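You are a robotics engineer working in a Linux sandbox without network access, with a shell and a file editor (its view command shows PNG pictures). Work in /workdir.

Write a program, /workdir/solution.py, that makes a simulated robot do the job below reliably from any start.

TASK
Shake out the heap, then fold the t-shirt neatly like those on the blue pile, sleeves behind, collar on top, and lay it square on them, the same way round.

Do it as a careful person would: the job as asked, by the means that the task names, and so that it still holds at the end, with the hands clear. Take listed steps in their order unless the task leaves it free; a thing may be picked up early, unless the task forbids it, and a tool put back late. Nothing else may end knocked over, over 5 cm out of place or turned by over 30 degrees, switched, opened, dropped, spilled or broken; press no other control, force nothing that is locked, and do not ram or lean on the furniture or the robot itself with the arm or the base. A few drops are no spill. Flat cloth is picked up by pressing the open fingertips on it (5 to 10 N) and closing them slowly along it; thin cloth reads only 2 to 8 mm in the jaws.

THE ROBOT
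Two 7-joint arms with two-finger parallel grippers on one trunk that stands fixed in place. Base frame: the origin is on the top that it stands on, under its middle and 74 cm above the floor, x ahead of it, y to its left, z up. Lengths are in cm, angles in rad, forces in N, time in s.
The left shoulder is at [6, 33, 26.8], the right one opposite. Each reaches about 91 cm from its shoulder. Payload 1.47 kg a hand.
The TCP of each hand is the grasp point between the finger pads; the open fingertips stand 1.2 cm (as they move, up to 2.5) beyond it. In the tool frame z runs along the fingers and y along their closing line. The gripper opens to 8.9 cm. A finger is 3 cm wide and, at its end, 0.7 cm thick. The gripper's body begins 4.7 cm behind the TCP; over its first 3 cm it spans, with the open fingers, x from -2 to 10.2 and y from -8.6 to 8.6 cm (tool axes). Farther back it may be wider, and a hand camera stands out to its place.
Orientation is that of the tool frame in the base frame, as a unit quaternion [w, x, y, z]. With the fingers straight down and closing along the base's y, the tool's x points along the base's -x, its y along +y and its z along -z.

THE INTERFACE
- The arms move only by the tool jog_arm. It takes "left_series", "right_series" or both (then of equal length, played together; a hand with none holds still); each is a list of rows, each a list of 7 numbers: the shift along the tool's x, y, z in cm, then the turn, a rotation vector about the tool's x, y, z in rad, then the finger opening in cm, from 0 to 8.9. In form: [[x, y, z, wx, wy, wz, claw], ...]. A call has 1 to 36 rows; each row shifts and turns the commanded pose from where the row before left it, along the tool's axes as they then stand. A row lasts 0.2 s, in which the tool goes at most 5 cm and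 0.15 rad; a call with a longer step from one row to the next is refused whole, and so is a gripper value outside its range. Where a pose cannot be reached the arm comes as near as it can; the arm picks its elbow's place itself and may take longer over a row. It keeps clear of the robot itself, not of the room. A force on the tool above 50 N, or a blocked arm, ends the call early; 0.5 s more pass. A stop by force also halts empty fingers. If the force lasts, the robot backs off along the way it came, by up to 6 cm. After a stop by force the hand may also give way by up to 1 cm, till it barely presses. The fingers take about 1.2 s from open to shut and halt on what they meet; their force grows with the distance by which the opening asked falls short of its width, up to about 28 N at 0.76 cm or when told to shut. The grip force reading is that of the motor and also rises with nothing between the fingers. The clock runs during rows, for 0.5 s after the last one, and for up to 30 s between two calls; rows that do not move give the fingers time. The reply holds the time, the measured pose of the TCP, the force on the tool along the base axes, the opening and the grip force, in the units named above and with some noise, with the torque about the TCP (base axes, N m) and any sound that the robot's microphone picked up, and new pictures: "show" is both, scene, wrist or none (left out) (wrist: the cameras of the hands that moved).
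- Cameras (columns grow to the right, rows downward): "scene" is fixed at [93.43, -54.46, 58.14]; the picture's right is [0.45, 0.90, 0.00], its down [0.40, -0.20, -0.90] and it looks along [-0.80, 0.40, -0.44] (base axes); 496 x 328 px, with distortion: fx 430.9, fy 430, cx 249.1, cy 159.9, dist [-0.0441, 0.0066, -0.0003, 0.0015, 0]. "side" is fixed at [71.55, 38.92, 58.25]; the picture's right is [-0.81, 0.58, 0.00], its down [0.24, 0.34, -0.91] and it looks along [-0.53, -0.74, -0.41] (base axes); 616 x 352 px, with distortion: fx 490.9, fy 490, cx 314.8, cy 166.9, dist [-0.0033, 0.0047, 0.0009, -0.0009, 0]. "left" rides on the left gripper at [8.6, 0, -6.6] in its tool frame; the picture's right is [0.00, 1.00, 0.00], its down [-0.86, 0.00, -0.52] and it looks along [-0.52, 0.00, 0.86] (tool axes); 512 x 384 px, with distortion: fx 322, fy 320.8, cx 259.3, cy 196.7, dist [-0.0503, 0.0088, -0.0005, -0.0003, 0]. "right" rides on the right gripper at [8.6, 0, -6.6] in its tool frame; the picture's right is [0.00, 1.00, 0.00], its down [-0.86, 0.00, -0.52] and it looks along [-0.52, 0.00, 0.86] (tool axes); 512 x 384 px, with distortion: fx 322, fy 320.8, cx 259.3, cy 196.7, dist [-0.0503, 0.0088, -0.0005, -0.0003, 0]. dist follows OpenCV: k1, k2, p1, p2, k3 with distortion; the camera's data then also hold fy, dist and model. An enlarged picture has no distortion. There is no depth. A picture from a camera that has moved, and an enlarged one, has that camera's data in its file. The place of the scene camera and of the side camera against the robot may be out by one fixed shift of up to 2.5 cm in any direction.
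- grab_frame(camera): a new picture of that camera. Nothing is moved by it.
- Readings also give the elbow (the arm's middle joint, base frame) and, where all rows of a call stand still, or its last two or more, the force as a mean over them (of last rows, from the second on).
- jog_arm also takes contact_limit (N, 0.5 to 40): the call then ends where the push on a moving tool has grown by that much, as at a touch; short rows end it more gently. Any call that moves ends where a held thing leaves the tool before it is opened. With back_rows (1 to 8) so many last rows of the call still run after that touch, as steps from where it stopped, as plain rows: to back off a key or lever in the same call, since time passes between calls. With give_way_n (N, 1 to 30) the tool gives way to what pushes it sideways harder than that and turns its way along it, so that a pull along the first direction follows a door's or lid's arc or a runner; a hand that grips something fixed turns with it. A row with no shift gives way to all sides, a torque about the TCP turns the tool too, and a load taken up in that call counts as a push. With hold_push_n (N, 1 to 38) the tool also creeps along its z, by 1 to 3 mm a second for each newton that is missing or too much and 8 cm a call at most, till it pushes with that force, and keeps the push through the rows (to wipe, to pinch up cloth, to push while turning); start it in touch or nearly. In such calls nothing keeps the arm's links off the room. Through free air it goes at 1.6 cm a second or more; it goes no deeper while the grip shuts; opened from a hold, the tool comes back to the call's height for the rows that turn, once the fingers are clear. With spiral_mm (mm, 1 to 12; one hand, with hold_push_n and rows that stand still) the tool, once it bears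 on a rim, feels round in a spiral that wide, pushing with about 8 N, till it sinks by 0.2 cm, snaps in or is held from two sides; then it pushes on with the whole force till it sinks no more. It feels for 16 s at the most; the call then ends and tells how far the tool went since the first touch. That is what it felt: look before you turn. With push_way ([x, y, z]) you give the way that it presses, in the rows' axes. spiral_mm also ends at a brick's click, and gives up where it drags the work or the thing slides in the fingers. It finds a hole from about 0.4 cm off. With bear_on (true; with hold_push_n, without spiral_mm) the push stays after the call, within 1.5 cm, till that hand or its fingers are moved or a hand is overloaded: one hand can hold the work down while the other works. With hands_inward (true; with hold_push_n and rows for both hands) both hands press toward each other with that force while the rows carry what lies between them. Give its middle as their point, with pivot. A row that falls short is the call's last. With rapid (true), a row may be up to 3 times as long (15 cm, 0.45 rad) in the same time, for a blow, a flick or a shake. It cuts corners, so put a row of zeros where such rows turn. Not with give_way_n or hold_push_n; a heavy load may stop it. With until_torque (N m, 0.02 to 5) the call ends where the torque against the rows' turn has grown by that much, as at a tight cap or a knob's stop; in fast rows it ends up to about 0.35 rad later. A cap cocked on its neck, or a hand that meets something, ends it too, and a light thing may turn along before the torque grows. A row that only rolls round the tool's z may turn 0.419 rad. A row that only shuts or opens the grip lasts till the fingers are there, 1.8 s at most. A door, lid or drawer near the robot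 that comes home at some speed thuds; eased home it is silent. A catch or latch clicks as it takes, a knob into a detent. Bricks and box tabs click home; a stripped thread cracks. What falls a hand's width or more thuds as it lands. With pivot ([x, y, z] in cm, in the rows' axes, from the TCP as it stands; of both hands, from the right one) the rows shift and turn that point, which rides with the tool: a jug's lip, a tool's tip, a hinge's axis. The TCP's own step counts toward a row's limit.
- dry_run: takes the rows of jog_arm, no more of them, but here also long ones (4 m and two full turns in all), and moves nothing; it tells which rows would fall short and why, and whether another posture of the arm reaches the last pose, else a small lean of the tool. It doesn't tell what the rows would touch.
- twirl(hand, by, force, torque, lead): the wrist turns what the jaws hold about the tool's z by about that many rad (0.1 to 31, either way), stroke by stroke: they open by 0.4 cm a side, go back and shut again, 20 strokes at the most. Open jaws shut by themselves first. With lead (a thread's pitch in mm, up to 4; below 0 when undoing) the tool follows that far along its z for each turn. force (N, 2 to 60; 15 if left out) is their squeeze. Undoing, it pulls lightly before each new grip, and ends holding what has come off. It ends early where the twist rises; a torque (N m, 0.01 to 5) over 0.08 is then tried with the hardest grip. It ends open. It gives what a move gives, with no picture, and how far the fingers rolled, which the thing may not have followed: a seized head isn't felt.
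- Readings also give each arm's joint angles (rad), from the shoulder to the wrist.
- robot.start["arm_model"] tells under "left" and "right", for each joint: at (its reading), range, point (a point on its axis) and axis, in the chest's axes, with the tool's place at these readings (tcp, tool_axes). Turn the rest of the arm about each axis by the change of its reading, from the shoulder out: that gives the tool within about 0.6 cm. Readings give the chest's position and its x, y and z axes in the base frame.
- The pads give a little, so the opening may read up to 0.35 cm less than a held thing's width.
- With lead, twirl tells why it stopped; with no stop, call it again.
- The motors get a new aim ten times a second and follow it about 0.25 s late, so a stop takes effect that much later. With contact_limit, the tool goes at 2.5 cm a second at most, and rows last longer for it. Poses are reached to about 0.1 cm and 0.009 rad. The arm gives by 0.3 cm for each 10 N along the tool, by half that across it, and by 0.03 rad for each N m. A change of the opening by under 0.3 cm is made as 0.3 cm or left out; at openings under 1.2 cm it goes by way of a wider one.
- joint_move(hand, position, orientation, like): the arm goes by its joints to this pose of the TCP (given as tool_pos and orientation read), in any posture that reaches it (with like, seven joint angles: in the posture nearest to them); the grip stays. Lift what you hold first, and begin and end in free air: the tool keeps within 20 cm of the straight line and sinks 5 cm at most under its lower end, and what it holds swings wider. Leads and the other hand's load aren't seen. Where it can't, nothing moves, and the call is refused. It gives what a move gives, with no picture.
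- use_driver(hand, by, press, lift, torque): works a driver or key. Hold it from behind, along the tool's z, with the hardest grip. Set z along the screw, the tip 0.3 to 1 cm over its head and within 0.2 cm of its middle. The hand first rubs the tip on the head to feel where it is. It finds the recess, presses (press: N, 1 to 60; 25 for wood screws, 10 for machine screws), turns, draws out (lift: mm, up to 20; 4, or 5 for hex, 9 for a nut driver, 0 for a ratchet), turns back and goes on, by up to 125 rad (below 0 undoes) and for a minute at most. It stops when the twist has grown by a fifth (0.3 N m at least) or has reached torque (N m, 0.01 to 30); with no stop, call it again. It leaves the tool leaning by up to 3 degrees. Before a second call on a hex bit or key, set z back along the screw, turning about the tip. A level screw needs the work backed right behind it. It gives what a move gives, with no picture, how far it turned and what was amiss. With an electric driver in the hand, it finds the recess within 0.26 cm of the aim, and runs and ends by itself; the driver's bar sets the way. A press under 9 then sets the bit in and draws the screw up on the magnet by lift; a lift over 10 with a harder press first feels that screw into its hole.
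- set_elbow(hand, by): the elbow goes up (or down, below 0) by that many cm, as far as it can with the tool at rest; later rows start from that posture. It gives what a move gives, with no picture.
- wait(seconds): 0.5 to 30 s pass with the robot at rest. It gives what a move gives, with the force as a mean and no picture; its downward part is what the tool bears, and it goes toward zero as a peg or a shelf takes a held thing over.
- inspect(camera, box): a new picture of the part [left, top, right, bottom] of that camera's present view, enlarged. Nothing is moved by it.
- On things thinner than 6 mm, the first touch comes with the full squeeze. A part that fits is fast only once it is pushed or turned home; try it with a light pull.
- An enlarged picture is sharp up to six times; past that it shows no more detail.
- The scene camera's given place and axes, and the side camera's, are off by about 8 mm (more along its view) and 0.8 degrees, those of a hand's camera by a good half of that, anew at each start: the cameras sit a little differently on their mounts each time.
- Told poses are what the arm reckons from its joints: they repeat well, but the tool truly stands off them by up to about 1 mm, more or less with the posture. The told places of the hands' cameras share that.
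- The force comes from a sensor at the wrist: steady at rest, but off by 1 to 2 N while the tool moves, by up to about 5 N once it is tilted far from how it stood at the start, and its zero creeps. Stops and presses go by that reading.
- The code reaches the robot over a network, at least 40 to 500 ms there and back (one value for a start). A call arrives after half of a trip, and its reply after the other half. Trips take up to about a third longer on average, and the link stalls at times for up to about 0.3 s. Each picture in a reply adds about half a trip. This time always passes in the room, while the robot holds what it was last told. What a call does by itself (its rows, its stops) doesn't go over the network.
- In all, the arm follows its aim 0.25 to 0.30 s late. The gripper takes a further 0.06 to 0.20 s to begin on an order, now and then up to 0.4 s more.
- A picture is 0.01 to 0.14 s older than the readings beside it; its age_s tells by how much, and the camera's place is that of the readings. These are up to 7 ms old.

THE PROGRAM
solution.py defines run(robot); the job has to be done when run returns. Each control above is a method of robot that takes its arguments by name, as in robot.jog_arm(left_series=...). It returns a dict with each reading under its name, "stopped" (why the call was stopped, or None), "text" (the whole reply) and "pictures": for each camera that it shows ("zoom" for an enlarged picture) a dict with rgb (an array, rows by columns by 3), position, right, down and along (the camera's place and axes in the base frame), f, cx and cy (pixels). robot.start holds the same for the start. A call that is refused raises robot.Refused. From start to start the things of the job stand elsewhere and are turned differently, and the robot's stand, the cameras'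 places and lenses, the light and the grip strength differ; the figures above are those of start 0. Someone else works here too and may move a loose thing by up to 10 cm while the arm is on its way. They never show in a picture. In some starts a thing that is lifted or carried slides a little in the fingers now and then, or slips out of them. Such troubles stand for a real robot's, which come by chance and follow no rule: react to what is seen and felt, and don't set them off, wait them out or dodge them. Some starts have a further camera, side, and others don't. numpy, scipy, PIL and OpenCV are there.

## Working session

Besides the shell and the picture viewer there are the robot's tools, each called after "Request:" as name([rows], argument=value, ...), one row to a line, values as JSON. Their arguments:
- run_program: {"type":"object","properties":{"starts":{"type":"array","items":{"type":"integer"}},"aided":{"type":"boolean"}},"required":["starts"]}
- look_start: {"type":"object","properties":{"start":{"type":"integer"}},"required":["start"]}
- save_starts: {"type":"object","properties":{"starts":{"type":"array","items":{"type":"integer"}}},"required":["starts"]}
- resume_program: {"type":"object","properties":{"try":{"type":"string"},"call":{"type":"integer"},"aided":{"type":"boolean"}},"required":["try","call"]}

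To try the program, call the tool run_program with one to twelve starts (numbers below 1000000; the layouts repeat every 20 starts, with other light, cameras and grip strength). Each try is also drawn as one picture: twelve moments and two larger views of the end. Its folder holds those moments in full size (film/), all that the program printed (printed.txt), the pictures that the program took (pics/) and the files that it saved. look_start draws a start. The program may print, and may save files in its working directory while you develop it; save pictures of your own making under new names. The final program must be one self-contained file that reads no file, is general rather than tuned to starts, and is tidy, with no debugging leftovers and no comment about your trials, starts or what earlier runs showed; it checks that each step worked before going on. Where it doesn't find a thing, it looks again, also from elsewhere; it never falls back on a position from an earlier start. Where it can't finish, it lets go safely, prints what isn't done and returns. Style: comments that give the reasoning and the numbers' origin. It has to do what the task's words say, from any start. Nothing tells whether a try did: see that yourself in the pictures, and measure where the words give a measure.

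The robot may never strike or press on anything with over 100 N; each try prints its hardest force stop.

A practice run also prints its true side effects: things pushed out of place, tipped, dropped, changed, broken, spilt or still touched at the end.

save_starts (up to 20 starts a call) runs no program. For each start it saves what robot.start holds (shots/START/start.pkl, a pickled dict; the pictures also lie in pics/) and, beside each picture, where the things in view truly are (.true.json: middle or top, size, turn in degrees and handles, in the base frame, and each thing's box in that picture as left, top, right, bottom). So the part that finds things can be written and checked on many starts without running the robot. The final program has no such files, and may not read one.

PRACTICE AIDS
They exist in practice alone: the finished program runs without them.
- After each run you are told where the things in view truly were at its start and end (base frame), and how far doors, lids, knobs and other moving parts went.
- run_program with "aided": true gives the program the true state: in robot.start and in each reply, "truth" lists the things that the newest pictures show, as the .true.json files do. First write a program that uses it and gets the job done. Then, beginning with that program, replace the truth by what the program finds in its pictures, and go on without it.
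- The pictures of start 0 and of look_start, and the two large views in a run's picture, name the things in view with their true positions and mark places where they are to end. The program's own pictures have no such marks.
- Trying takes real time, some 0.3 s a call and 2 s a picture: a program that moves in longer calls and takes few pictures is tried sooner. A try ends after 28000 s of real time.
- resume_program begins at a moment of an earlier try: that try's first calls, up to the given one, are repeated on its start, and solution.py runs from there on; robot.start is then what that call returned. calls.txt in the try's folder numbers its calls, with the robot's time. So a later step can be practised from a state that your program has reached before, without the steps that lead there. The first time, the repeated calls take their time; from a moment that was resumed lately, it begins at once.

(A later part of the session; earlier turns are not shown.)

```bash
cd /workdir/dev; cp -r m m_034; wc -l m/*.py; cat m/1_move.py
```

```text
  278 m/1_move.py
  118 m/2_see.py
  263 m/3_plan.py
  568 m/4_job.py
 1227 total
"""Shakes out a heaped t-shirt, folds it like those on the blue pile and lays it square on them.

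A heap's shape cannot be read, but a hanging t-shirt's is known, so the work goes from corner to corner:

1. One hand takes what sticks out of the heap farthest, as a rule a sleeve, lifts the t-shirt and shakes it.
2. The lowest point is then the hem's opposite corner. It is laid on the table, where the other hand takes it.
3. Stretched between these two, the t-shirt hangs with its other sleeve lowest; that is taken in the same way.
4. Held by both sleeves, it is laid down hem first, and taken by the hem's two ends.
5. It is laid out flat and lifted by the line of the cross fold: the lower half folds behind.
6. It is lifted by the line of one side fold: that sleeve folds behind. Laid on the pile with the other sleeve
   first and the body drawn back over it, it gets its second side fold and ends with the collar on top.

Each step is checked, by the fingers' opening, by the hands' span or in a picture. If one fails, the work begins
again from the corner that is still held, or from the table. Only the hands' cameras are used, because their places
are known best. Lengths are in cm, angles in rad, places in the base frame.
"""
import cv2
import numpy as np
from scipy import ndimage
from scipy.spatial.transform import Rotation, Slerp

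# ----------------------------------------------------------------------------------------------------- Moving

HANDS = ("left", "right")
SIDE = {"left": 1, "right": -1}
OTHER = {"left": "right", "right": "left"}
UP = np.array([0.0, 0.0, 1.0])

# From the robot's description.
SHOULDER = {"left": np.array([6.0, 33.0, 26.8]), "right": np.array([6.0, -33.0, 26.8])}
OPEN = 8.9
CAM_AT = np.array([8.6, 0.0, -6.6])
CAM_TILT = np.arctan2(0.52, 0.86)

# From the arm model: the wrist lies 24.7 behind the TCP and 7.6 toward the shoulder. Upper arm and forearm add up
# to 64.4; at 61 the elbow is still bent enough to move smoothly.
WRIST_BEHIND, WRIST_ASIDE, ARM_LENGTH = 24.7, 7.6, 61.0


class Trouble(Exception):
    """A step did not work."""


def unit(v):
    v = np.asarray(v, float)
    return v / (np.linalg.norm(v) + 1e-12)


def heading(a):
    return np.stack([np.cos(a), np.sin(a)], -1)


def angle(v):
    return float(np.arctan2(v[1], v[0]))


def wrap(a, period=2 * np.pi):
    return (a + period / 2) % period - period / 2


def lift3(xy, z):
    """The points above xy at height z."""
    xy = np.asarray(xy, float)[..., :2]
    return np.concatenate([xy, np.broadcast_to(np.asarray(z, float)[..., None], xy.shape[:-1] + (1,))], -1)


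def distance(h, p):
    """The level distance from this hand's shoulder."""
    return np.linalg.norm(np.asarray(p, float)[..., :2] - SHOULDER[h][:2], axis=-1)


def outward(h, p):
    return angle(np.asarray(p, float)[:2] - SHOULDER[h][:2])


def leaning(lean):
    return Rotation.from_rotvec([lean[1], -lean[0], 0.0]).as_matrix()


def hand_frame(yaw, lean):
    """Fingers down with the camera on the side yaw, then raised toward the level vector lean by its length."""
    c, s = np.cos(yaw), np.sin(yaw)
    return leaning(lean) @ np.array([[c, s, 0], [s, -c, 0], [0, 0, -1.0]])


def yaw_and_lean(R):
    lean = unit(R[:2, 2]) * np.arccos(np.clip(-R[2, 2], -1, 1))
    return angle(leaning(lean).T @ R[:, 0]), lean


def reaching(h, p, lean, way=None):
    """The lean, with as much more (outward, or nearer to the line way) as brings the wrist within the arm's length."""
    out = heading(outward(h, p))
    way = out if way is None else unit(out + 2 * (out @ way) * way)
    leans = lean + np.arange(0, 2.4, 0.01)[:, None] * way
    turns = Rotation.from_rotvec(np.c_[leans[:, 1], -leans[:, 0], np.zeros(len(leans))])
    far = np.linalg.norm(p + turns.apply(WRIST_BEHIND * UP - WRIST_ASIDE * lift3(out, 0.0)) - SHOULDER[h], axis=1)
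    return leans[np.argmax(far <= max(ARM_LENGTH, far.min()))]


def tucked(h, p):
    """A lamp leans over the left shoulder from behind. When that hand is high and within 46 of its shoulder, fingers
    that point back keep the wrist out, and so the elbow in front of the lamp."""
    lean = np.clip((46 - distance(h, p)) / 24, 0, 0.7) * np.clip((p[2] - 12) / 20, 0, 1) * (h == "left")
    return -lean * heading(outward(h, p))


def easy_yaw(h, p, yaw, period=np.pi):
    """Of the turns that close the same way, the one nearest the middle of the wrist's range."""
    return outward(h, p) + wrap(yaw - outward(h, p), period)


def tip_reach(opening):
    """How far the fingertips stand beyond the TCP. They swing on links of 5.5: 1.2 when open, 2.5 when shut."""
    return 1.2 + np.sqrt(5.5 ** 2 - (3.55 - (OPEN - opening) / 2) ** 2) - 4.2


def to(p=None, yaw=None, lean=None, claw=None, way=None):
    """A hand's aim; what is left out stays as it is."""
    return dict(p=None if p is None else np.asarray(p, float), yaw=yaw, claw=claw, way=way,
                lean=None if lean is None else np.asarray(lean, float))


def eye_at(eye, yaw, back=0.0):
    """The aim that puts the hand's camera at eye, looking down and by the angle back toward the hand's side."""
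    lean = (CAM_TILT - back) * heading(yaw)
    return to(np.asarray(eye, float) - hand_frame(yaw, lean) @ CAM_AT, yaw, lean, OPEN)


def path(h, start, aim, shares):
    """The poses at these shares of the straight way to aim. With no lean asked, the hand leans as its reach needs."""
    p0, R0, claw, yaw0 = start
    lean0 = yaw_and_lean(R0)[1]
    p1, yaw1, lean1, claw = (old if aim[key] is None else aim[key] for key, old in
                             (("p", p0), ("yaw", yaw0), ("lean", lean0), ("claw", claw)))
    free = aim["p"] is not None and aim["lean"] is None
    p, yaw = p0 + np.outer(shares, p1 - p0), yaw0 + shares * (yaw1 - yaw0)
    if free:
        leans = lean0 + np.outer(shares * (2 - shares), tucked(h, p1) - lean0)
    else:
        leans = lean0 + np.outer(shares, lean1 - lean0)
    if free or np.linalg.norm(p1 - p0) > 0.01:
        leans = [lean0] + [reaching(h, at, lean, aim["way"]) for at, lean in zip(p[1:], leans[1:])]
    return p, Rotation.from_matrix([hand_frame(*pose) for pose in zip(yaw, leans)]), claw, yaw


class Arms:
    """Moves given in the base frame, and the robot's last readings."""

    def __init__(self, robot):
        self.robot = robot
        self.last = robot.start
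        self.claw = {h: min(OPEN, self.last[h + "_opening"]) for h in HANDS}
        # A yaw is counted on through whole turns, so that no move winds the wrist up.
        self.yaw = {h: self.read_yaw(h) for h in HANDS}

    def pos(self, h):
        return np.array(self.last[h + "_tool_pos"], float)

    def rot(self, h):
        w, x, y, z = self.last[h + "_orientation"]
        return Rotation.from_quat([x, y, z, w]).as_matrix()

    def lean(self, h):
        return yaw_and_lean(self.rot(h))[1]

    def read_yaw(self, h):
        return easy_yaw(h, self.pos(h), yaw_and_lean(self.rot(h))[0], 2 * np.pi)

    def span(self):
        return float(np.linalg.norm(self.pos("left") - self.pos("right")))

    def holds(self, h):
        """Shut jaws read 0 when empty, and 0.2 or more with cloth in them."""
        return self.claw[h] == 0.0 and self.last[h + "_opening"] > 0.1

    def tracks(self, legs):
        """The poses, row by row, through the legs. A leg maps hands to aims; "v" is its cm a row, "n" its least
        number of rows, and with "calm" it starts and ends softly. Turns stay under the rows' limits too."""
        hands = [h for h in HANDS if any(h in leg for leg in legs)]
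        tracks = {h: [(self.pos(h), self.rot(h), self.claw[h], self.yaw[h] + wrap(self.read_yaw(h) - self.yaw[h]))]
                  for h in hands}
        steps = np.linspace(0, 1, 25)
        for leg in legs:
            shares = (1 - np.cos(np.pi * steps)) / 2 if "calm" in leg else steps
            paths = {h: path(h, tracks[h][-1], leg.get(h, to()), shares) for h in hands}
            v = leg.get("v", 4.5)
            rows = np.full(len(steps) - 1, leg.get("n", 1) / (len(steps) - 1))
            for p, R, _, _ in paths.values():
                rows = np.maximum(rows, np.linalg.norm(np.diff(p, axis=0), axis=1).max() / v)
                rows = np.maximum(rows, (R[:-1].inv() * R[1:]).magnitude() / (0.4 if v > 5 else 0.125))
            rows = np.r_[0, np.cumsum(rows)]
            at = np.interp(np.linspace(0, rows[-1], int(np.ceil(rows[-1] - 1e-3)) + 1)[1:], rows, steps)
            for h, (p, R, claw, yaw) in paths.items():
                tracks[h] += zip(np.transpose([np.interp(at, steps, c) for c in p.T]), Slerp(steps, R)(at).as_matrix(),
                                 [claw] * len(at), np.interp(at, steps, yaw))
        return {h: track[1:] for h, track in tracks.items()}

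    def go(self, *legs, **how):
        """Plays the legs, 36 rows a call, and checks that the arms arrived with what they held.
        True if a contact_limit ended them."""
        tracks = self.tracks(legs)
        held = [h for h in HANDS if self.holds(h)]
        most = 3 if how.get("rapid") else 1
        for i in range(0, len(next(iter(tracks.values()))), 36):
            series = {}
            for h, track in tracks.items():
                p, R, rows = self.pos(h), self.rot(h), []
                for p1, R1, self.claw[h], self.yaw[h] in track[i:i + 36]:
                    shift, turn = R.T @ (p1 - p), Rotation.from_matrix(R.T @ R1).as_rotvec()
                    shift = shift / max(1, np.linalg.norm(shift) / (4.98 * most))
                    turn = turn / max(1, np.linalg.norm(turn) / (0.149 * most))
                    rows.append([*shift, *turn, self.claw[h]])
                    p, R = p + R @ shift, R @ Rotation.from_rotvec(turn).as_matrix()
                series[h + "_series"] = np.round(rows, 4).tolist()
            self.call(self.robot.jog_arm, **series, **how)
            why = self.last["stopped"] or ""
            if why:
                self.yaw.update({h: self.read_yaw(h) for h in tracks})
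            if "left the tool" in why or any(self.claw[h] == 0.0 and not self.holds(h) for h in held):
                raise Trouble("the cloth slipped out of the fingers")
            if "as much as was asked" in why:
                return True
            if why:
                raise Trouble(why)
        for h, track in tracks.items():
            if "hold_push_n" not in how and np.linalg.norm(track[-1][0] - self.pos(h)) > 3.0:
                raise Trouble("the %s arm fell short of its aim" % h)
        return False

    def call(self, control, **arguments):
        try:
            self.last = control(**arguments)
        except self.robot.Refused as refusal:
            raise Trouble(str(refusal)) from None

    def glide(self, aims):
        """Carries hanging cloth without setting it swinging: 13 rows are about two of its periods."""
        self.go({**aims, "calm": True, "n": 13}, {"n": 2})

    def swing(self, h, aim):
        """Goes by the joints, into the plain posture: the elbow above the line from shoulder to wrist."""
        R = hand_frame(aim["yaw"], aim["lean"])
        out = outward(h, aim["p"] - WRIST_BEHIND * R[:, 2])
        x, y, z, w = Rotation.from_matrix(R).as_quat().tolist()
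        self.call(self.robot.joint_move, hand=h, position=aim["p"].tolist(), orientation=[w, x, y, z],
                  like=[-SIDE[h] * out, 0.0, 0.0, 1.6, 0.0, 1.3, SIDE[h] * float(wrap(aim["yaw"] - out))])
        self.yaw[h] = aim["yaw"]

    def untwist(self, h):
        """The elbow drifts sideways over many moves, toward the other arm or the lamp. Past 1 rad it is put back."""
        if abs(self.last[h + "_joint angles"][2]) > 1.0:
            try:
                self.swing(h, to(self.pos(h), self.yaw[h], self.lean(h)))
            except Trouble as trouble:
                print("The %s arm keeps its posture: %s." % (h, trouble))

    def snap(self, h):
        return self.robot.grab_frame(camera=h)["pictures"][h]

    def stretch(self, most, force):
        """Draws the hands apart till the cloth between them pulls with that force. Gives their span."""
        d = unit(self.pos("left") - self.pos("right")) * (most - self.span()) / 2
        self.go({**{h: to(self.pos(h) + SIDE[h] * d) for h in HANDS}, "v": 0.5}, contact_limit=force)
        return self.span()

    def shake(self, hands, nod=0.39):
        """Two quick strokes down and up. The left hand nods on the way down, by what one rapid row allows, so that
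        its wrist stays out and its elbow does not swing back toward the lamp."""
        up = {h: to(self.pos(h), lean=self.lean(h)) for h in hands}
        down = {h: to(self.pos(h) - 11 * UP, lean=self.lean(h) - (h == "left") * nod * heading(outward(h, self.pos(h))))
                for h in hands}
        self.go(*[{**down, "v": 14}, {"n": 1}, {**up, "v": 14}, {"n": 1}] * 2, rapid=True)

    def release(self, hands):
        """Opens, then rises off the cloth; only a little where the hand is high already."""
        self.go({h: to(claw=4.0) for h in hands},
                {**{h: to(self.pos(h) + np.clip(60 - self.pos(h)[2], 4, 12) * UP) for h in hands}, "v": 3.5})
```

```bash
cd /workdir/dev; cat m/4_job.py
```

```text
# ---------------------------------------------------------------------------------------------------- The job

# A pinch gathers as much cloth as the fingers are open. The small one takes little of a corner; the deep one makes
# a pleat high enough to reach through the four layers of the crossed t-shirt.
PINCH, DEEP_PINCH = 4.5, 7.0
# The hem is pinched this far in from its edge, so that both fingers stand on it.
HEM_INSET = 3.2
# How far the lowest point hangs under each kind of hold: the pattern's longest way from there.
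DEPTH = {"sleeve": 77.0, "hem": 68.0, "body": 62.0}
# Two sets of views, each of which takes in the table, and a place for each hand out of the other's way.
LOOKOUTS = [{"right": eye_at([44, -30, 66], 0.0), "left": eye_at([44, 12, 62], 1.2)},
            {"right": eye_at([48, -24, 64], 0.4), "left": eye_at([50, 16, 60], 0.9)}]
ASIDE = {"right": eye_at([40, -52, 52], 0.3), "left": to([52, 22, 36], 0.0, claw=OPEN)}
# The job takes about 280 s in one go. No new attempt begins after three times that, or after this many.
PATIENCE, ATTEMPTS = 850.0, 10


class Job(Arms):
    def __init__(self, robot):
        super().__init__(robot)
        self.desk = None
        self.lookouts = list(LOOKOUTS)
        self.view_yaw = 0.0     # the left hand's turn for looking at the pile
        self.keeper = "left"    # the hand that holds on if a step fails, or that is to pick up next
        self.grip = {}          # what each hand holds, as a key of DEPTH
        self.square = {}        # each hand's yaw at which its hold lies untwisted between the hands
        self.wish = None        # where a corner lies that belongs in the keeper, if that is known
        self.wished = "sleeve"  # which corner that is
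        self.crossed = False    # the keeper holds a corner that belongs in the other hand
        self.misses = 0         # how often the shaking out has begun from the present hold
        self.on_pile = False

    # Looking

    def look(self, h, at, height, yaw=None, z=0.3, **other):
        """A view from above at. Near its shoulder the left hand turns aside from the lamp, and the right one stays
        36 out and looks back. The other hand may be given an aim for the same time."""
        if yaw is None:
            yaw = outward(h, at)
            if h == "left":
                yaw = max(yaw, 1.3 - 0.09 * max(0.0, distance(h, at) - 48))
        ahead = max(0.0, 36.0 - distance(h, at)) * (h == "right")
        self.go({h: eye_at(lift3(at + ahead * heading(yaw), height), yaw, np.arctan2(ahead, height)), **other})
        self.untwist(h)
        return TopView(self.snap(h), z)

    def overview(self):
        for h, aim in self.lookouts[0].items():
            self.swing(h, aim)
        if min(self.claw.values()) < 8.5:
            self.go({h: to(claw=OPEN) for h in HANDS})
        return [TopView(self.snap(h), 1.5) for h in HANDS]

    def not_found(self, what):
        """The next attempt looks from elsewhere."""
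        self.lookouts.reverse()
        raise Trouble(what + " is not in view")

    def feel(self, at):
        """The height of what lies at this point, by a light touch; there is no depth in the pictures."""
        self.go({"left": to(lift3(at, 12), claw=PINCH)})
        self.go({"left": to(lift3(at, 2.5)), "v": 0.5}, contact_limit=2.5)
        height = self.pos("left")[2] - tip_reach(PINCH)
        self.go({"left": to(self.pos("left") + 9 * UP)})
        return height

    def survey(self):
        """Finds the table and the pile: of the blue things on the table, the one with a folded t-shirt's outline.
        The collar's two peaks tell its ends apart. Gives the overview."""
        views = self.overview()
        table = table_top(views)
        if table is None:
            self.not_found("the table")
        found = []
        for mask in blobs((views[0].blue | views[1].blue) & grown(table, 8.0), 600):
            long_way = np.linalg.eigh(np.cov(GRID[mask].T))[1][:, 1]
            for up in (long_way, -long_way):
                guess = Place(GRID[mask].mean(0) + 16 * up, angle(up))
                found.append(fit(mask, np.zeros_like(mask), PILE, guess, 5.0, 0.5))
        if not found:
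            self.not_found("the pile")
        pile = min(found, key=lambda f: f[1])[0]
        self.view_yaw = outward("left", pile(0, 48)) + 1.4
        pic = self.look("left", pile(0, 48), 52, self.view_yaw).pic
        top = self.feel(pile(0, 48))
        view = TopView(pic, top)
        pile, miss = min((fit(view.blue, ~view.seen, PILE, guess, 4.0, 0.15) for guess in
                          (pile, Place(pile(0, 32), pile.collar + np.pi))), key=lambda f: f[1])
        if top < 1.0 or miss > 1.2:
            self.not_found("the pile")
        self.desk = Desk(table, pile, top)
        print("The pile lies at (%.1f, %.1f), %.1f high, its collar toward %.1f degrees."
              % (*pile(0, 49), top, np.degrees(pile.collar) % 360))
        return views

    # Taking hold

    def pinch(self, spots, part, wide=PINCH, heaped=1.4):
        """Presses with 6 N and shuts slowly; spots maps hands to (place, yaw). True if each of them then holds cloth.
        The fingers come down fast to what may be heaped on the pile, then by touch to just over the face beneath."""
        reach = tip_reach(wide)
        above, layers = self.desk.top + reach + heaped, 0.6 + 0.16 * (wide - PINCH)
        self.go({h: to(lift3(p, above + 9), yaw, claw=wide) for h, (p, yaw) in spots.items()},
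                {**{h: to(lift3(p, above)) for h, (p, _) in spots.items()}, "v": 3})
        down = {h: lift3(p, self.desk.floor(p) + reach + layers) for h, (p, _) in spots.items()}
        self.go({**{h: to(down[h]) for h in spots}, "v": 0.5}, contact_limit=6)
        # One hand's touch stops both. The other then needs time to creep on down, at 0.3 cm a row.
        rows = int(max(self.pos(h)[2] - down[h][2] for h in spots) / 0.3)
        openings = [wide] * rows + [opening for opening in (6.1, 5.2, 4.4, 3.6, 2.8, 2.0, 1.3, 0.0)
                                    if opening < wide - 0.5]
        self.go(*[{h: to(claw=opening) for h in spots} for opening in openings], hold_push_n=6)
        self.grip.update({h: part for h in spots})
        if all(map(self.holds, spots)):
            return True
        self.release(list(spots))
        return False

    def level_spot(self, cloth, wish):
        """The point of the cloth nearest to wish where both fingers, 3 either side, stand at one height."""
        good = GRID[(depth_in(cloth) > 1.2) & (self.desk.level > 3.5)]
        far = np.linalg.norm(good - wish, axis=1)
        if not len(good) or far.min() > 8:
            raise Trouble("there is no level place to pinch the cloth")
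        return good[np.argmin(far)]

    def best_tip(self, cloth, hands, view=None):
        """The first tip that one of these hands can pinch: the longest, or that nearest to the wish. A tip at the
        picture's border is none. The right hand keeps to its own side, as the left one waits on the other."""
        found = tips(cloth)
        for tip in found if self.wish is None else sorted(found[:8], key=lambda tip: np.linalg.norm(tip - self.wish)):
            spot = tip - 2.0 * tip_way(cloth, tip)
            if sample(self.desk.level, spot) < 1.5 or view is not None and sample(depth_in(view.seen), tip) < 1.5:
                continue
            for h in hands:
                own_side = h == "left" or spot[1] < 0
                if own_side and self.desk.low(h, spot, 21, 78) < 4 and distance(OTHER[h], spot) > 19:
                    return h, tip
        raise Trouble("no part of the t-shirt lies where it can be pinched")

    def find_heap(self, views):
        cloth = blobs(np.any([self.desk.shirt_in(view) for view in views], 0) & grown(self.desk.table, 4.0), 60)
        if not cloth:
            # It may have fallen on the pile, where its colour does not tell it apart; the pile then is higher.
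            self.go({"right": ASIDE["right"]})
            self.on_pile = self.feel(self.desk.pile(0, 48)) > self.desk.top + 0.6
            self.not_found("the t-shirt")
        return cloth[0]

    def take_from_table(self, views):
        """Picks a tip from afar, looks again from close by, and pinches it."""
        cloth = self.find_heap(views)
        h, tip = self.best_tip(cloth, (self.keeper, OTHER[self.keeper]))
        self.go({OTHER[h]: ASIDE[OTHER[h]]})
        view = self.look(h, 0.6 * tip + 0.4 * GRID[cloth].mean(0), 52, z=1.2)
        cloth = self.find_heap([view])
        _, tip = self.best_tip(cloth, [h], view)
        way = tip_way(cloth, tip)
        spot = self.level_spot(cloth, tip - 2.0 * way)
        # The fingers close across the tip, as far as the wrist turns; at full stretch it does not turn at all.
        turn = np.clip(wrap(angle(way) - outward(h, spot)), -2.4, 2.4) * (distance(h, spot) < 72)
        known = self.wish is not None and np.linalg.norm(tip - self.wish) < 15
        if not self.pinch({h: (spot, outward(h, spot) + turn)}, self.wished if known else "sleeve"):
            raise Trouble("the fingers did not catch the cloth")
        self.crossed = known and h != self.keeper and self.wished == "sleeve"
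        self.keeper, self.wish, self.misses = h, None, 0
        self.go({h: to(lift3((spot + GRID[cloth].mean(0)) / 2, 25))})

    def take_from_pile(self):
        """Takes back a t-shirt that does not lie well: by its shoulder, or else wherever it lies."""
        self.go({"right": ASIDE["right"]})
        self.keeper, self.on_pile, self.crossed, self.misses = "left", False, False, 0
        spots = self.desk.pile.of([(9, 55), (0, 46), (-8, 55), (0, 37)])
        if not any(self.pinch({"left": (p, outward("left", p))}, "body", heaped=6.0) for p in spots):
            raise Trouble("the fingers did not catch the cloth")
        self.go({"left": to(self.pos("left") + 20 * UP)})

    def find_corner(self, h, near, out, within):
        """The cloth's farthest point along out, if it lies within that reach of near; the second look is from
        higher up. The left hand looks from its own side, because the right arm holds the cloth close by."""
        for height in (46, 56):
            view = self.look(h, near + (0, 8 * (h == "left")), height, z=0.7)
            cloth = self.desk.shirt_in(view)
            points = GRID[cloth & (np.linalg.norm(GRID - near, axis=-1) < within)]
            if len(points) < 100:
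                continue
            tip = points[np.argmax(points @ out)]
            if np.linalg.norm(tip - near) < within - 1 and sample(depth_in(view.seen), tip) > 1.5:
                return tip, cloth
        return None, None

    def take_corner(self, h, part, near, out, within):
        """Pinches that corner, a second time farther in if need be. False if there is none to take."""
        for inset in (2.2, 3.2):
            tip, cloth = self.find_corner(h, near, out, within)
            if tip is None:
                return False
            way = tip_way(cloth, tip)
            spot = self.level_spot(cloth, tip - inset * way)
            if distance(OTHER[h], spot) < 24 or np.linalg.norm(spot - self.pos(OTHER[h])[:2]) < 16:
                return False
            # The corner will be turned to point away from the other hand; that turn is centred in the wrist's range.
            turn = np.clip(wrap(SIDE[h] * np.pi / 2 - angle(way)), -1.8, 1.8)
            self.square[h] = easy_yaw(h, spot, angle(way) + turn / 2) + turn / 2
            if self.pinch({h: (spot, self.square[h] - turn)}, part):
                return True
        raise Trouble("the fingers did not catch the cloth")

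    # Shaking out

    def pair(self, q, hands, s, z):
        """Aims for the hands at s along the track q; hands maps each to its place to the left of it."""
        return {h: to(lift3(q.beyond(u, s), z), self.square[h] + wrap(q.collar - np.pi), way=q.up)
                for h, u in hands.items()}

    def offsets(self, q):
        return {h: (self.pos(h)[:2] - q.neck) @ (q.beyond(1, 0) - q.neck) for h in HANDS}

    def take_lowest(self):
        """The keeper lifts the t-shirt clear, shakes it and lays it down lowest corner first; the other hand takes
        that. If no corner shows, the cloth hung shorter than its hold suggests, and is laid again from lower."""
        h, part = self.keeper, self.grip[self.keeper]
        q = self.desk.for_tip(h)
        at, way = q.beyond(0, -2), -q.up
        yaw = outward(h, at) + wrap(angle(way) - outward(h, at)) / 2
        self.go({OTHER[h]: ASIDE[OTHER[h]], h: to(lift3(at, max(self.pos(h)[2], 55)), yaw, way=way)},
                {h: to(lift3(at, DEPTH["sleeve"] + 11), way=way)})
        self.square[h] = -SIDE[h] * np.pi / 2
        self.shake([h], nod=0.0)
        for depth in DEPTH[part] - np.array([0, 15]):
            # Down as fast as along, so the cloth neither heaps nor drags; then aside, to make room for the other hand.
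            lay = [{h: to(lift3(q.beyond(SIDE[h] * u, s), depth - down), way=way), "v": 3}
                   for u, s, down in ((0, -4, -5), (0, 14, 13), (17, 26, 34))]
            self.go({**lay[0], "calm": True, "n": 7}, *lay[1:])
            if self.take_corner(OTHER[h], "body" if part == "hem" else "hem", q.neck, q.up, 19):
                return
            self.go({OTHER[h]: ASIDE[OTHER[h]]})
        raise Trouble("the lowest corner is not in view")

    def hold_out(self):
        """Lifts the t-shirt clear in both hands, draws it taut and shakes it. The span tells what they hold: 40 to 46
        for the hem, 47 to 57 for one side, 62 to 69 for both sleeves, and up to 80 for the diagonal."""
        self.go({h: to(lift3(self.pos(h), 20)) for h in HANDS if self.pos(h)[2] < 20},
                self.pair(self.desk.for_holding(), {h: 18 * s for h, s in SIDE.items()}, 0, NECK + 4))
        # 2.7 N is more than the t-shirt weighs, and more than the sensor is off by in motion.
        span = self.stretch(86, 2.7)
        print("The hands hold the t-shirt %.1f apart." % span)
        self.shake(HANDS)
        return span

    def lay_out(self, q, hands, ends, most, least, dropping):
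        """Lays down what hangs between most and least under both hands, and lets go with one. Till all of it touches
        the way is steep, so that its lowest part lands near the track's start however deep it hangs."""
        steep = (most - least) / 3.5
        last = self.pair(q, ends, LAID - 2, max(least - 23, 18))
        last[dropping] = self.pair(q, ends, LAID, 11)[dropping]
        self.glide(self.pair(q, hands, -steep, most + 4))
        self.go({**self.pair(q, hands, -steep, most + 1), "v": 3}, {**self.pair(q, hands, 0, least + 1), "v": 3},
                {**self.pair(q, hands, 16, least - 14), "v": 3.5}, {**last, "v": 3.5})
        self.keeper = OTHER[dropping]
        self.release([dropping])

    def take_partner(self, same_hand=False):
        """From a hold across the diagonal, takes the other sleeve to a sleeve, or the hem's other end to one of its
< truncated lines 266-305 >
...em(hands, ends)
        self.lay_out(q, hands, ends, 57, 55, "right")
        hem, spots = self.find_hem(q)
        self.go({"left": self.pair(q, ends, LAID, 11)["left"], "v": 3.5})
        self.release(["left"])
        self.wish, self.wished = spots["left"][0], "hem"
        for again in (False, True):
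            self.go({"left": dict(ASIDE["left"], yaw=-np.pi / 2)})
            self.untwist("left")
            if again:
                hem, spots = self.find_hem(q)
            if self.pinch(spots, "hem"):
                self.square, self.wish, self.misses = {h: -s * np.pi / 2 for h, s in SIDE.items()}, None, 0
                return np.mean(list(self.offsets(hem).values()))
        raise Trouble("the fingers did not catch the hem")

    def pass_on(self):
        self.release([self.keeper])
        self.keeper, self.misses = OTHER[self.keeper], 1

    def shake_out(self):
        """From the keeper's hold to both hands at the hem's ends. Gives their places along it, and the length of the
        t-shirt that is taken up in them."""
        self.misses += 1
        if self.crossed:
            # From the wrong sleeve the t-shirt would end face down, so this hand changes to the other one.
            self.take_lowest()
            self.take_partner(same_hand=True)
            self.crossed = False
            self.pass_on()
        elif self.grip[self.keeper] == "body" or self.misses > 2:
            # Whatever is held, the lowest point is a corner.
            self.take_lowest()
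            self.pass_on()
        self.take_lowest()
        self.take_partner()
        span, middle, taken = self.hold_out(), 0.0, 3.0
        if span > 58:
            # The pleat's crest lies 1.3 beyond the spot, toward the collar, once the cloth hangs from it.
            middle, taken = self.take_hem(span), HEM_INSET + 1.3
            span = self.hold_out()
        elif span > 48.5:
            # The hands hold one side. The corner taken last was the lowest, a sleeve, so the keeper's is the hem's.
            self.grip[self.keeper] = "hem"
        if not 38 < span < 48.5:
            raise Trouble("the hands do not hold the two ends of the hem")
        return {h: middle + s * (span - 1.0) / 2 for h, s in SIDE.items()}, taken

    # Folding

    def take_fold_line(self, hands, taken):
        """Lays the t-shirt down, collar toward the robot, and pinches it near both ends of the cross fold's line.
        That line is measured off from the hands. The table is too short for the whole length: the shoulders may
        lie in folds and the hem beyond the edge, so one hand always holds on. Gives the track."""
        q = self.desk.for_fold_line()
        end = {h: dict(aim, p=lift3(aim["p"], self.desk.floor(aim["p"], 10.0) + 4.5))
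               for h, aim in self.pair(q, hands, NECK - taken, 0).items()}
        self.glide(self.pair(q, hands, 16, NECK + 6))
        self.go({**self.pair(q, hands, 20, 36), "v": 3}, {**self.pair(q, hands, 48, self.desk.top + 6), "v": 3},
                {**end, "v": 2})
        spots = {}
        for h, s in SIDE.items():
            held = self.pos(h) + tip_reach(0.0) * self.rot(h)[:, 2]
            # 0.3 of the length goes into the cloth's rise to the fingertips.
            along = (q.neck - held[:2]) @ q.up - (FOLD - taken - 0.3)
            line = [q.beyond(s * u, along) for u in np.arange(20.5, 14, -0.5)]
            line = [p for p in line if sample(self.desk.level, p) > 3.0]
            if not line:
                raise Trouble("there is no level place to pinch the fold's line")
            spots[h] = (line[0], wrap(q.collar, np.pi) - s * np.pi / 2)
        for h in sorted(HANDS, key=lambda h: -sample(self.desk.inside, self.pos(h))):
            # A taut hem can stay hooked on an open finger. So the hand leaves toward the cloth's middle, which
            # slackens it both ways, and with its fingers pointing there.
            slack = unit(q.beyond(-SIDE[h], -1) - q.neck)
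            back = self.pos(h) + lift3(4 * slack, 0.0)
            self.go({h: to(back, claw=4.0), "n": 3}, {"n": 2},
                    {h: to(back + lift3(8 * slack, 10.0), lean=0.6 * slack), "v": 3}, {"n": 2})
            if not any(self.pinch({h: spots[h]}, "body") for _ in range(2)):
                raise Trouble("the fingers did not catch the fold's line")
        return q

    def cross_fold(self, lying):
        """Lifts the fold's line, so that both halves hang side by side, shakes them smooth and lays them down with
        the collar's half on top. Gives where the t-shirt should then lie."""
        q = self.desk.for_cross_fold()
        hands = self.offsets(lying)
        self.go({**self.pair(lying, hands, NECK - FOLD, 16), "v": 3}, self.pair(lying, hands, 22, 54))
        more = self.stretch(self.span() + 4, 1.5) - (hands["left"] - hands["right"]) - 0.6
        self.shake(HANDS)
        hands = {h: u + SIDE[h] * more / 2 for h, u in hands.items()}
        end = {h: dict(aim, p=lift3(aim["p"], self.desk.floor(aim["p"], 4.0) + 3.4))
               for h, aim in self.pair(q, hands, NECK - FOLD, 0).items()}
        # The collar hangs 36 deep. From there on the hands go along as fast as down.
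        self.glide(self.pair(q, hands, -3, 41))
        self.go({**self.pair(q, hands, -3, 36), "v": 2}, {**self.pair(q, hands, 2, 31), "v": 2},
                {**self.pair(q, hands, 28, self.desk.top + 4), "v": 3})
        self.go({**end, "v": 0.5}, contact_limit=6)
        # Should it not lie well, the right hand begins again with the sleeve on its side.
        self.keeper, self.wish, self.wished = "right", q(-34, 54), "sleeve"
        self.release(HANDS)
        return q

    def find_pile_again(self, q):
        """Someone may have moved the pile. The t-shirt at q hides part of it, so a shift under 2 is not believed."""
        desk = self.desk
        view = self.look("left", desk.pile(0, 48), 52, self.view_yaw, desk.top, right=ASIDE["right"])
        shirt = grown(hull(q.of([(u, v) for u in (-37, 37) for v in (FOLD - 4, 68)])), 1.0)
        pile, _ = fit(view.blue, shirt | grown(~view.seen, 1.0), PILE, desk.pile, 11.0, 0.3)
        if np.linalg.norm(pile.of(PILE) - desk.pile.of(PILE), axis=1).max() > 2.0:
            print("The pile has been moved to (%.1f, %.1f)." % tuple(pile(0, 49)))
            self.desk = Desk(desk.table, pile, desk.top)

    def take_side(self, q):
        """Checks the cross fold, and pinches the line of the outer side fold at both ends: under the shoulder, where
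        the hem lies beneath too, and by the cross fold. Gives where the t-shirt lies, and each hand's v."""
        near = self.desk.near_hand()
        for _ in range(2):
            view = self.look("left", q(-4, 51), 52, self.view_yaw, 0.5)
            cloth = self.desk.shirt_in(view)
            # Within 6 of the pile the cloth climbs, and so appears out of place.
            crease, half = straight_edge(cloth & (self.desk.off_pile > 6), Place(q(0, FOLD), q.collar - np.pi))
            # The crease is to lie square on the pile, so the fit may turn away from it by little.
            guess = Place(q.neck, crease.collar + np.pi) if half > 7 else q
            q, miss = fit(cloth, self.desk.unsure(view), top_edge(14.0), guess, 5.0, 0.025)
            fold = NECK - (crease.neck - q(-HALF, NECK)) @ crease.up
            print("The cross fold lies %.1f from the hem; the shoulders are %.2f off their line." % (fold, miss))
            if miss > 0.6:
                raise Trouble("the shoulders do not lie flat")
            off = neckline(view, q)
            if off is None:
                self.keeper = "left"
                raise Trouble("the back lies on top")
            # A rucked shoulder misleads the outline more than the neckline, so that counts double for the middle.
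            q = Place(q(off[0] * 2 / 3, NECK), q.collar)
            # The task allows 2.5; the rest is for the picture's error.
            if abs(fold - FOLD) > 2.2:
                raise Trouble("the cross fold is not where the pile has it")
            grips = {near: 55.5, OTHER[near]: fold + 2.2}
            spots = {h: (q(-HALF, v), easy_yaw(h, q(-HALF, v), q.collar - np.pi, 2 * np.pi)) for h, v in grips.items()}
            if self.pinch(spots, "body", DEEP_PINCH):
                self.wish = None
                return q, grips
        raise Trouble("the fingers did not catch the cloth")

    def lay_on_pile(self, lying, grips):
        """Makes both side folds in one lay. Under the pinched line hang the near sleeve, and before it the body with
        the far sleeve. That sleeve and 10 cm of the body are laid toward the pile's far edge; there the hands turn
        back, and the rest of the body comes to lie over both sleeves."""
        near, pile, top = self.desk.near_hand(), self.desk.pile, self.desk.top
        # An error in the cross fold is shared between both ends.
        shift = (FOLD + 3.2 - grips[OTHER[near]]) / 2

        def line(q, u, z, leans=(0.0, 0.0), v=4.5, stiff=2.0):
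            """Both hands' fingertips on the line u of q at height z, 0.3 outward each to keep it taut. Hanging cloth
            runs on along the fingers for the length stiff before it drops, so a hand that leans is set back."""
            leg = {"v": v}
            for h, least in zip(HANDS, leans):
                at = lift3(q(u, grips[h] + (q is pile) * shift + (0.3 if h == near else -0.3)), z)
                yaw, lean = wrap(q.collar - np.pi), reaching(h, at + 2 * UP, least * q.across, q.across)
                fingers = hand_frame(yaw, lean)[:, 2]
                leg[h] = to(at - tip_reach(0.0) * fingers - stiff * (fingers + UP), yaw, lean, way=q.across)
            return leg

        # The right hand must lean to reach. The left one leans alike, so that the cloth hangs square, unless its
        # forearm has to stay above the right hand.
        first, far = ((0.0, 0.6), (0.2, 1.2)) if near == "right" else ((0.6, 0.6), (1.3, 1.3))
        self.go(line(lying, -12, 9.5, v=2.5), line(lying, 0, 32, v=3.5), line(lying, 0, 54.5),
                line(pile, -4.9, top + 49.5, first, 3.5), {"n": 6})
        # The far sleeve's end hangs 45.5 under the fingertips, and the far fold's line 25.7. The cloth touches down
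        # 3 to 5 behind the hands. They end 2.7 inside the near edge, which the opening pleat then reaches.
        self.go(line(pile, -4.9, top + 45.5, first, 2), line(pile, 19.9, top + 25.7, far, 3), {"n": 2},
                line(pile, -4.6, top + 4.4, (0.7, 0.7), 3, 0.0), line(pile, -11.5, top + 0.9, (0.7, 0.7), 2, 0.0))
        self.on_pile = True
        # The fingers open only a little and slide off along themselves, so as not to lift the edge.
        back = {h: self.pos(h) - 6 * self.rot(h)[:, 2] for h in HANDS}
        self.go({h: to(claw=2.5) for h in HANDS}, {**{h: to(back[h], lean=self.lean(h)) for h in HANDS}, "v": 1.5},
                {h: to(back[h] + 14 * UP, lean=self.lean(h)) for h in HANDS})
        self.go({"right": to([34, -30, 38], 0.0), "left": to(self.pos("left") + 12 * UP)}, {"right": ASIDE["right"]})

    def lies_neatly(self):
        """Whether the neckline is on top where the pile has its own, and no cloth is far outside the pile's top
        face. That face lies 0.5 inside the folds, which is added to the 2.5 of the task, less 0.3 for errors."""
        desk, pile = self.desk, self.desk.pile
        past_end = (pile(0, PILE[:, 1].min()) - GRID) @ pile.up

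        def sticks_out(view, how_far):
            parts = [part for part in blobs(opened(view.blue, 0.5), 30) if desk.off_pile[part].min() < 3.0]
            return max((how_far[part].max() for part in parts), default=0.0)

        view = self.look("left", pile(0, 48), 52, self.view_yaw, desk.top + 1.5)
        off, out = neckline(view, pile), sticks_out(view, desk.off_pile * (past_end < 0))
        if off is None or np.abs(off).max() > 2.3 or out > 2.7:
            return False
        # At the cross fold the cloth may stand 5 high or hang over the table's edge. Seen from right above the
        # limit, its height makes no difference.
        limit = pile(0, PILE[:, 1].min() - 2.7)
        h = min(HANDS, key=lambda h: distance(h, limit))
        view = self.look(h, limit, 42, outward(h, limit), desk.top, **{OTHER[h]: ASIDE[OTHER[h]]})
        out = max(out, sticks_out(view, past_end))
        self.go({h: ASIDE[h]})
        print("The collar lies %.1f across and %.1f along from the pile's; the edges are within %.1f." % (*off, out))
        return out <= 2.7

    # The whole

    def settle(self):
        """Leaves one hand holding at most: the keeper, if it still does. Free hands go aside."""
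        if not self.holds(self.keeper) and self.holds(OTHER[self.keeper]):
            self.keeper = OTHER[self.keeper]
        free = [h for h in HANDS if h != self.keeper or not self.holds(h)]
        low = [h for h in free if self.claw[h] == 0.0 or self.pos(h)[2] < 20]
        if low:
            self.release(low)
        self.go({h: ASIDE[h] for h in free})
        for h in free:
            self.untwist(h)

    def attempt(self):
        if self.desk is None:
            self.take_from_table(self.survey())
        elif self.on_pile and not self.holds(self.keeper):
            if self.lies_neatly():
                return
            self.take_from_pile()
        elif not self.holds(self.keeper):
            self.take_from_table(self.overview())
        self.on_pile = False
        crossed = self.cross_fold(self.take_fold_line(*self.shake_out()))
        self.find_pile_again(crossed)
        self.lay_on_pile(*self.take_side(crossed))
        if not self.lies_neatly():
            raise Trouble("the t-shirt does not lie neatly on the pile")

    def let_go(self):
        """Lowers what is held onto the table where that has most room, and clears the hands."""
        self.settle()
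        h = self.keeper
        if self.holds(h):
            room = self.desk.free - self.desk.low(h, GRID, 28, 62)
            spot = GRID.reshape(-1, 2)[np.argmax(room)]
            self.go({h: to(lift3(spot, 60), outward(h, spot))}, {h: to(lift3(spot, 18)), "v": 2.5})
            self.release([h])
            self.go({h: ASIDE[h]})


def run(robot):
    job = Job(robot)
    for number in range(ATTEMPTS):
        try:
            if number:
                job.settle()
            job.attempt()
            print("Done: the t-shirt lies folded on the pile.")
            return
        except Trouble as trouble:
            print("At %.0f s this went wrong: %s." % (job.last["t"], trouble))
        if job.last["t"] > PATIENCE:
            break
    try:
        job.let_go()
    except Trouble as trouble:
        print("The hands open where they are: %s." % trouble)
        robot.jog_arm(**{h + "_series": [[0, 0, 0, 0, 0, 0, OPEN]] for h in HANDS})
    print("Not done: the t-shirt is %s." % ("on the pile, but not neatly" if job.on_pile else "not folded and piled"))
```

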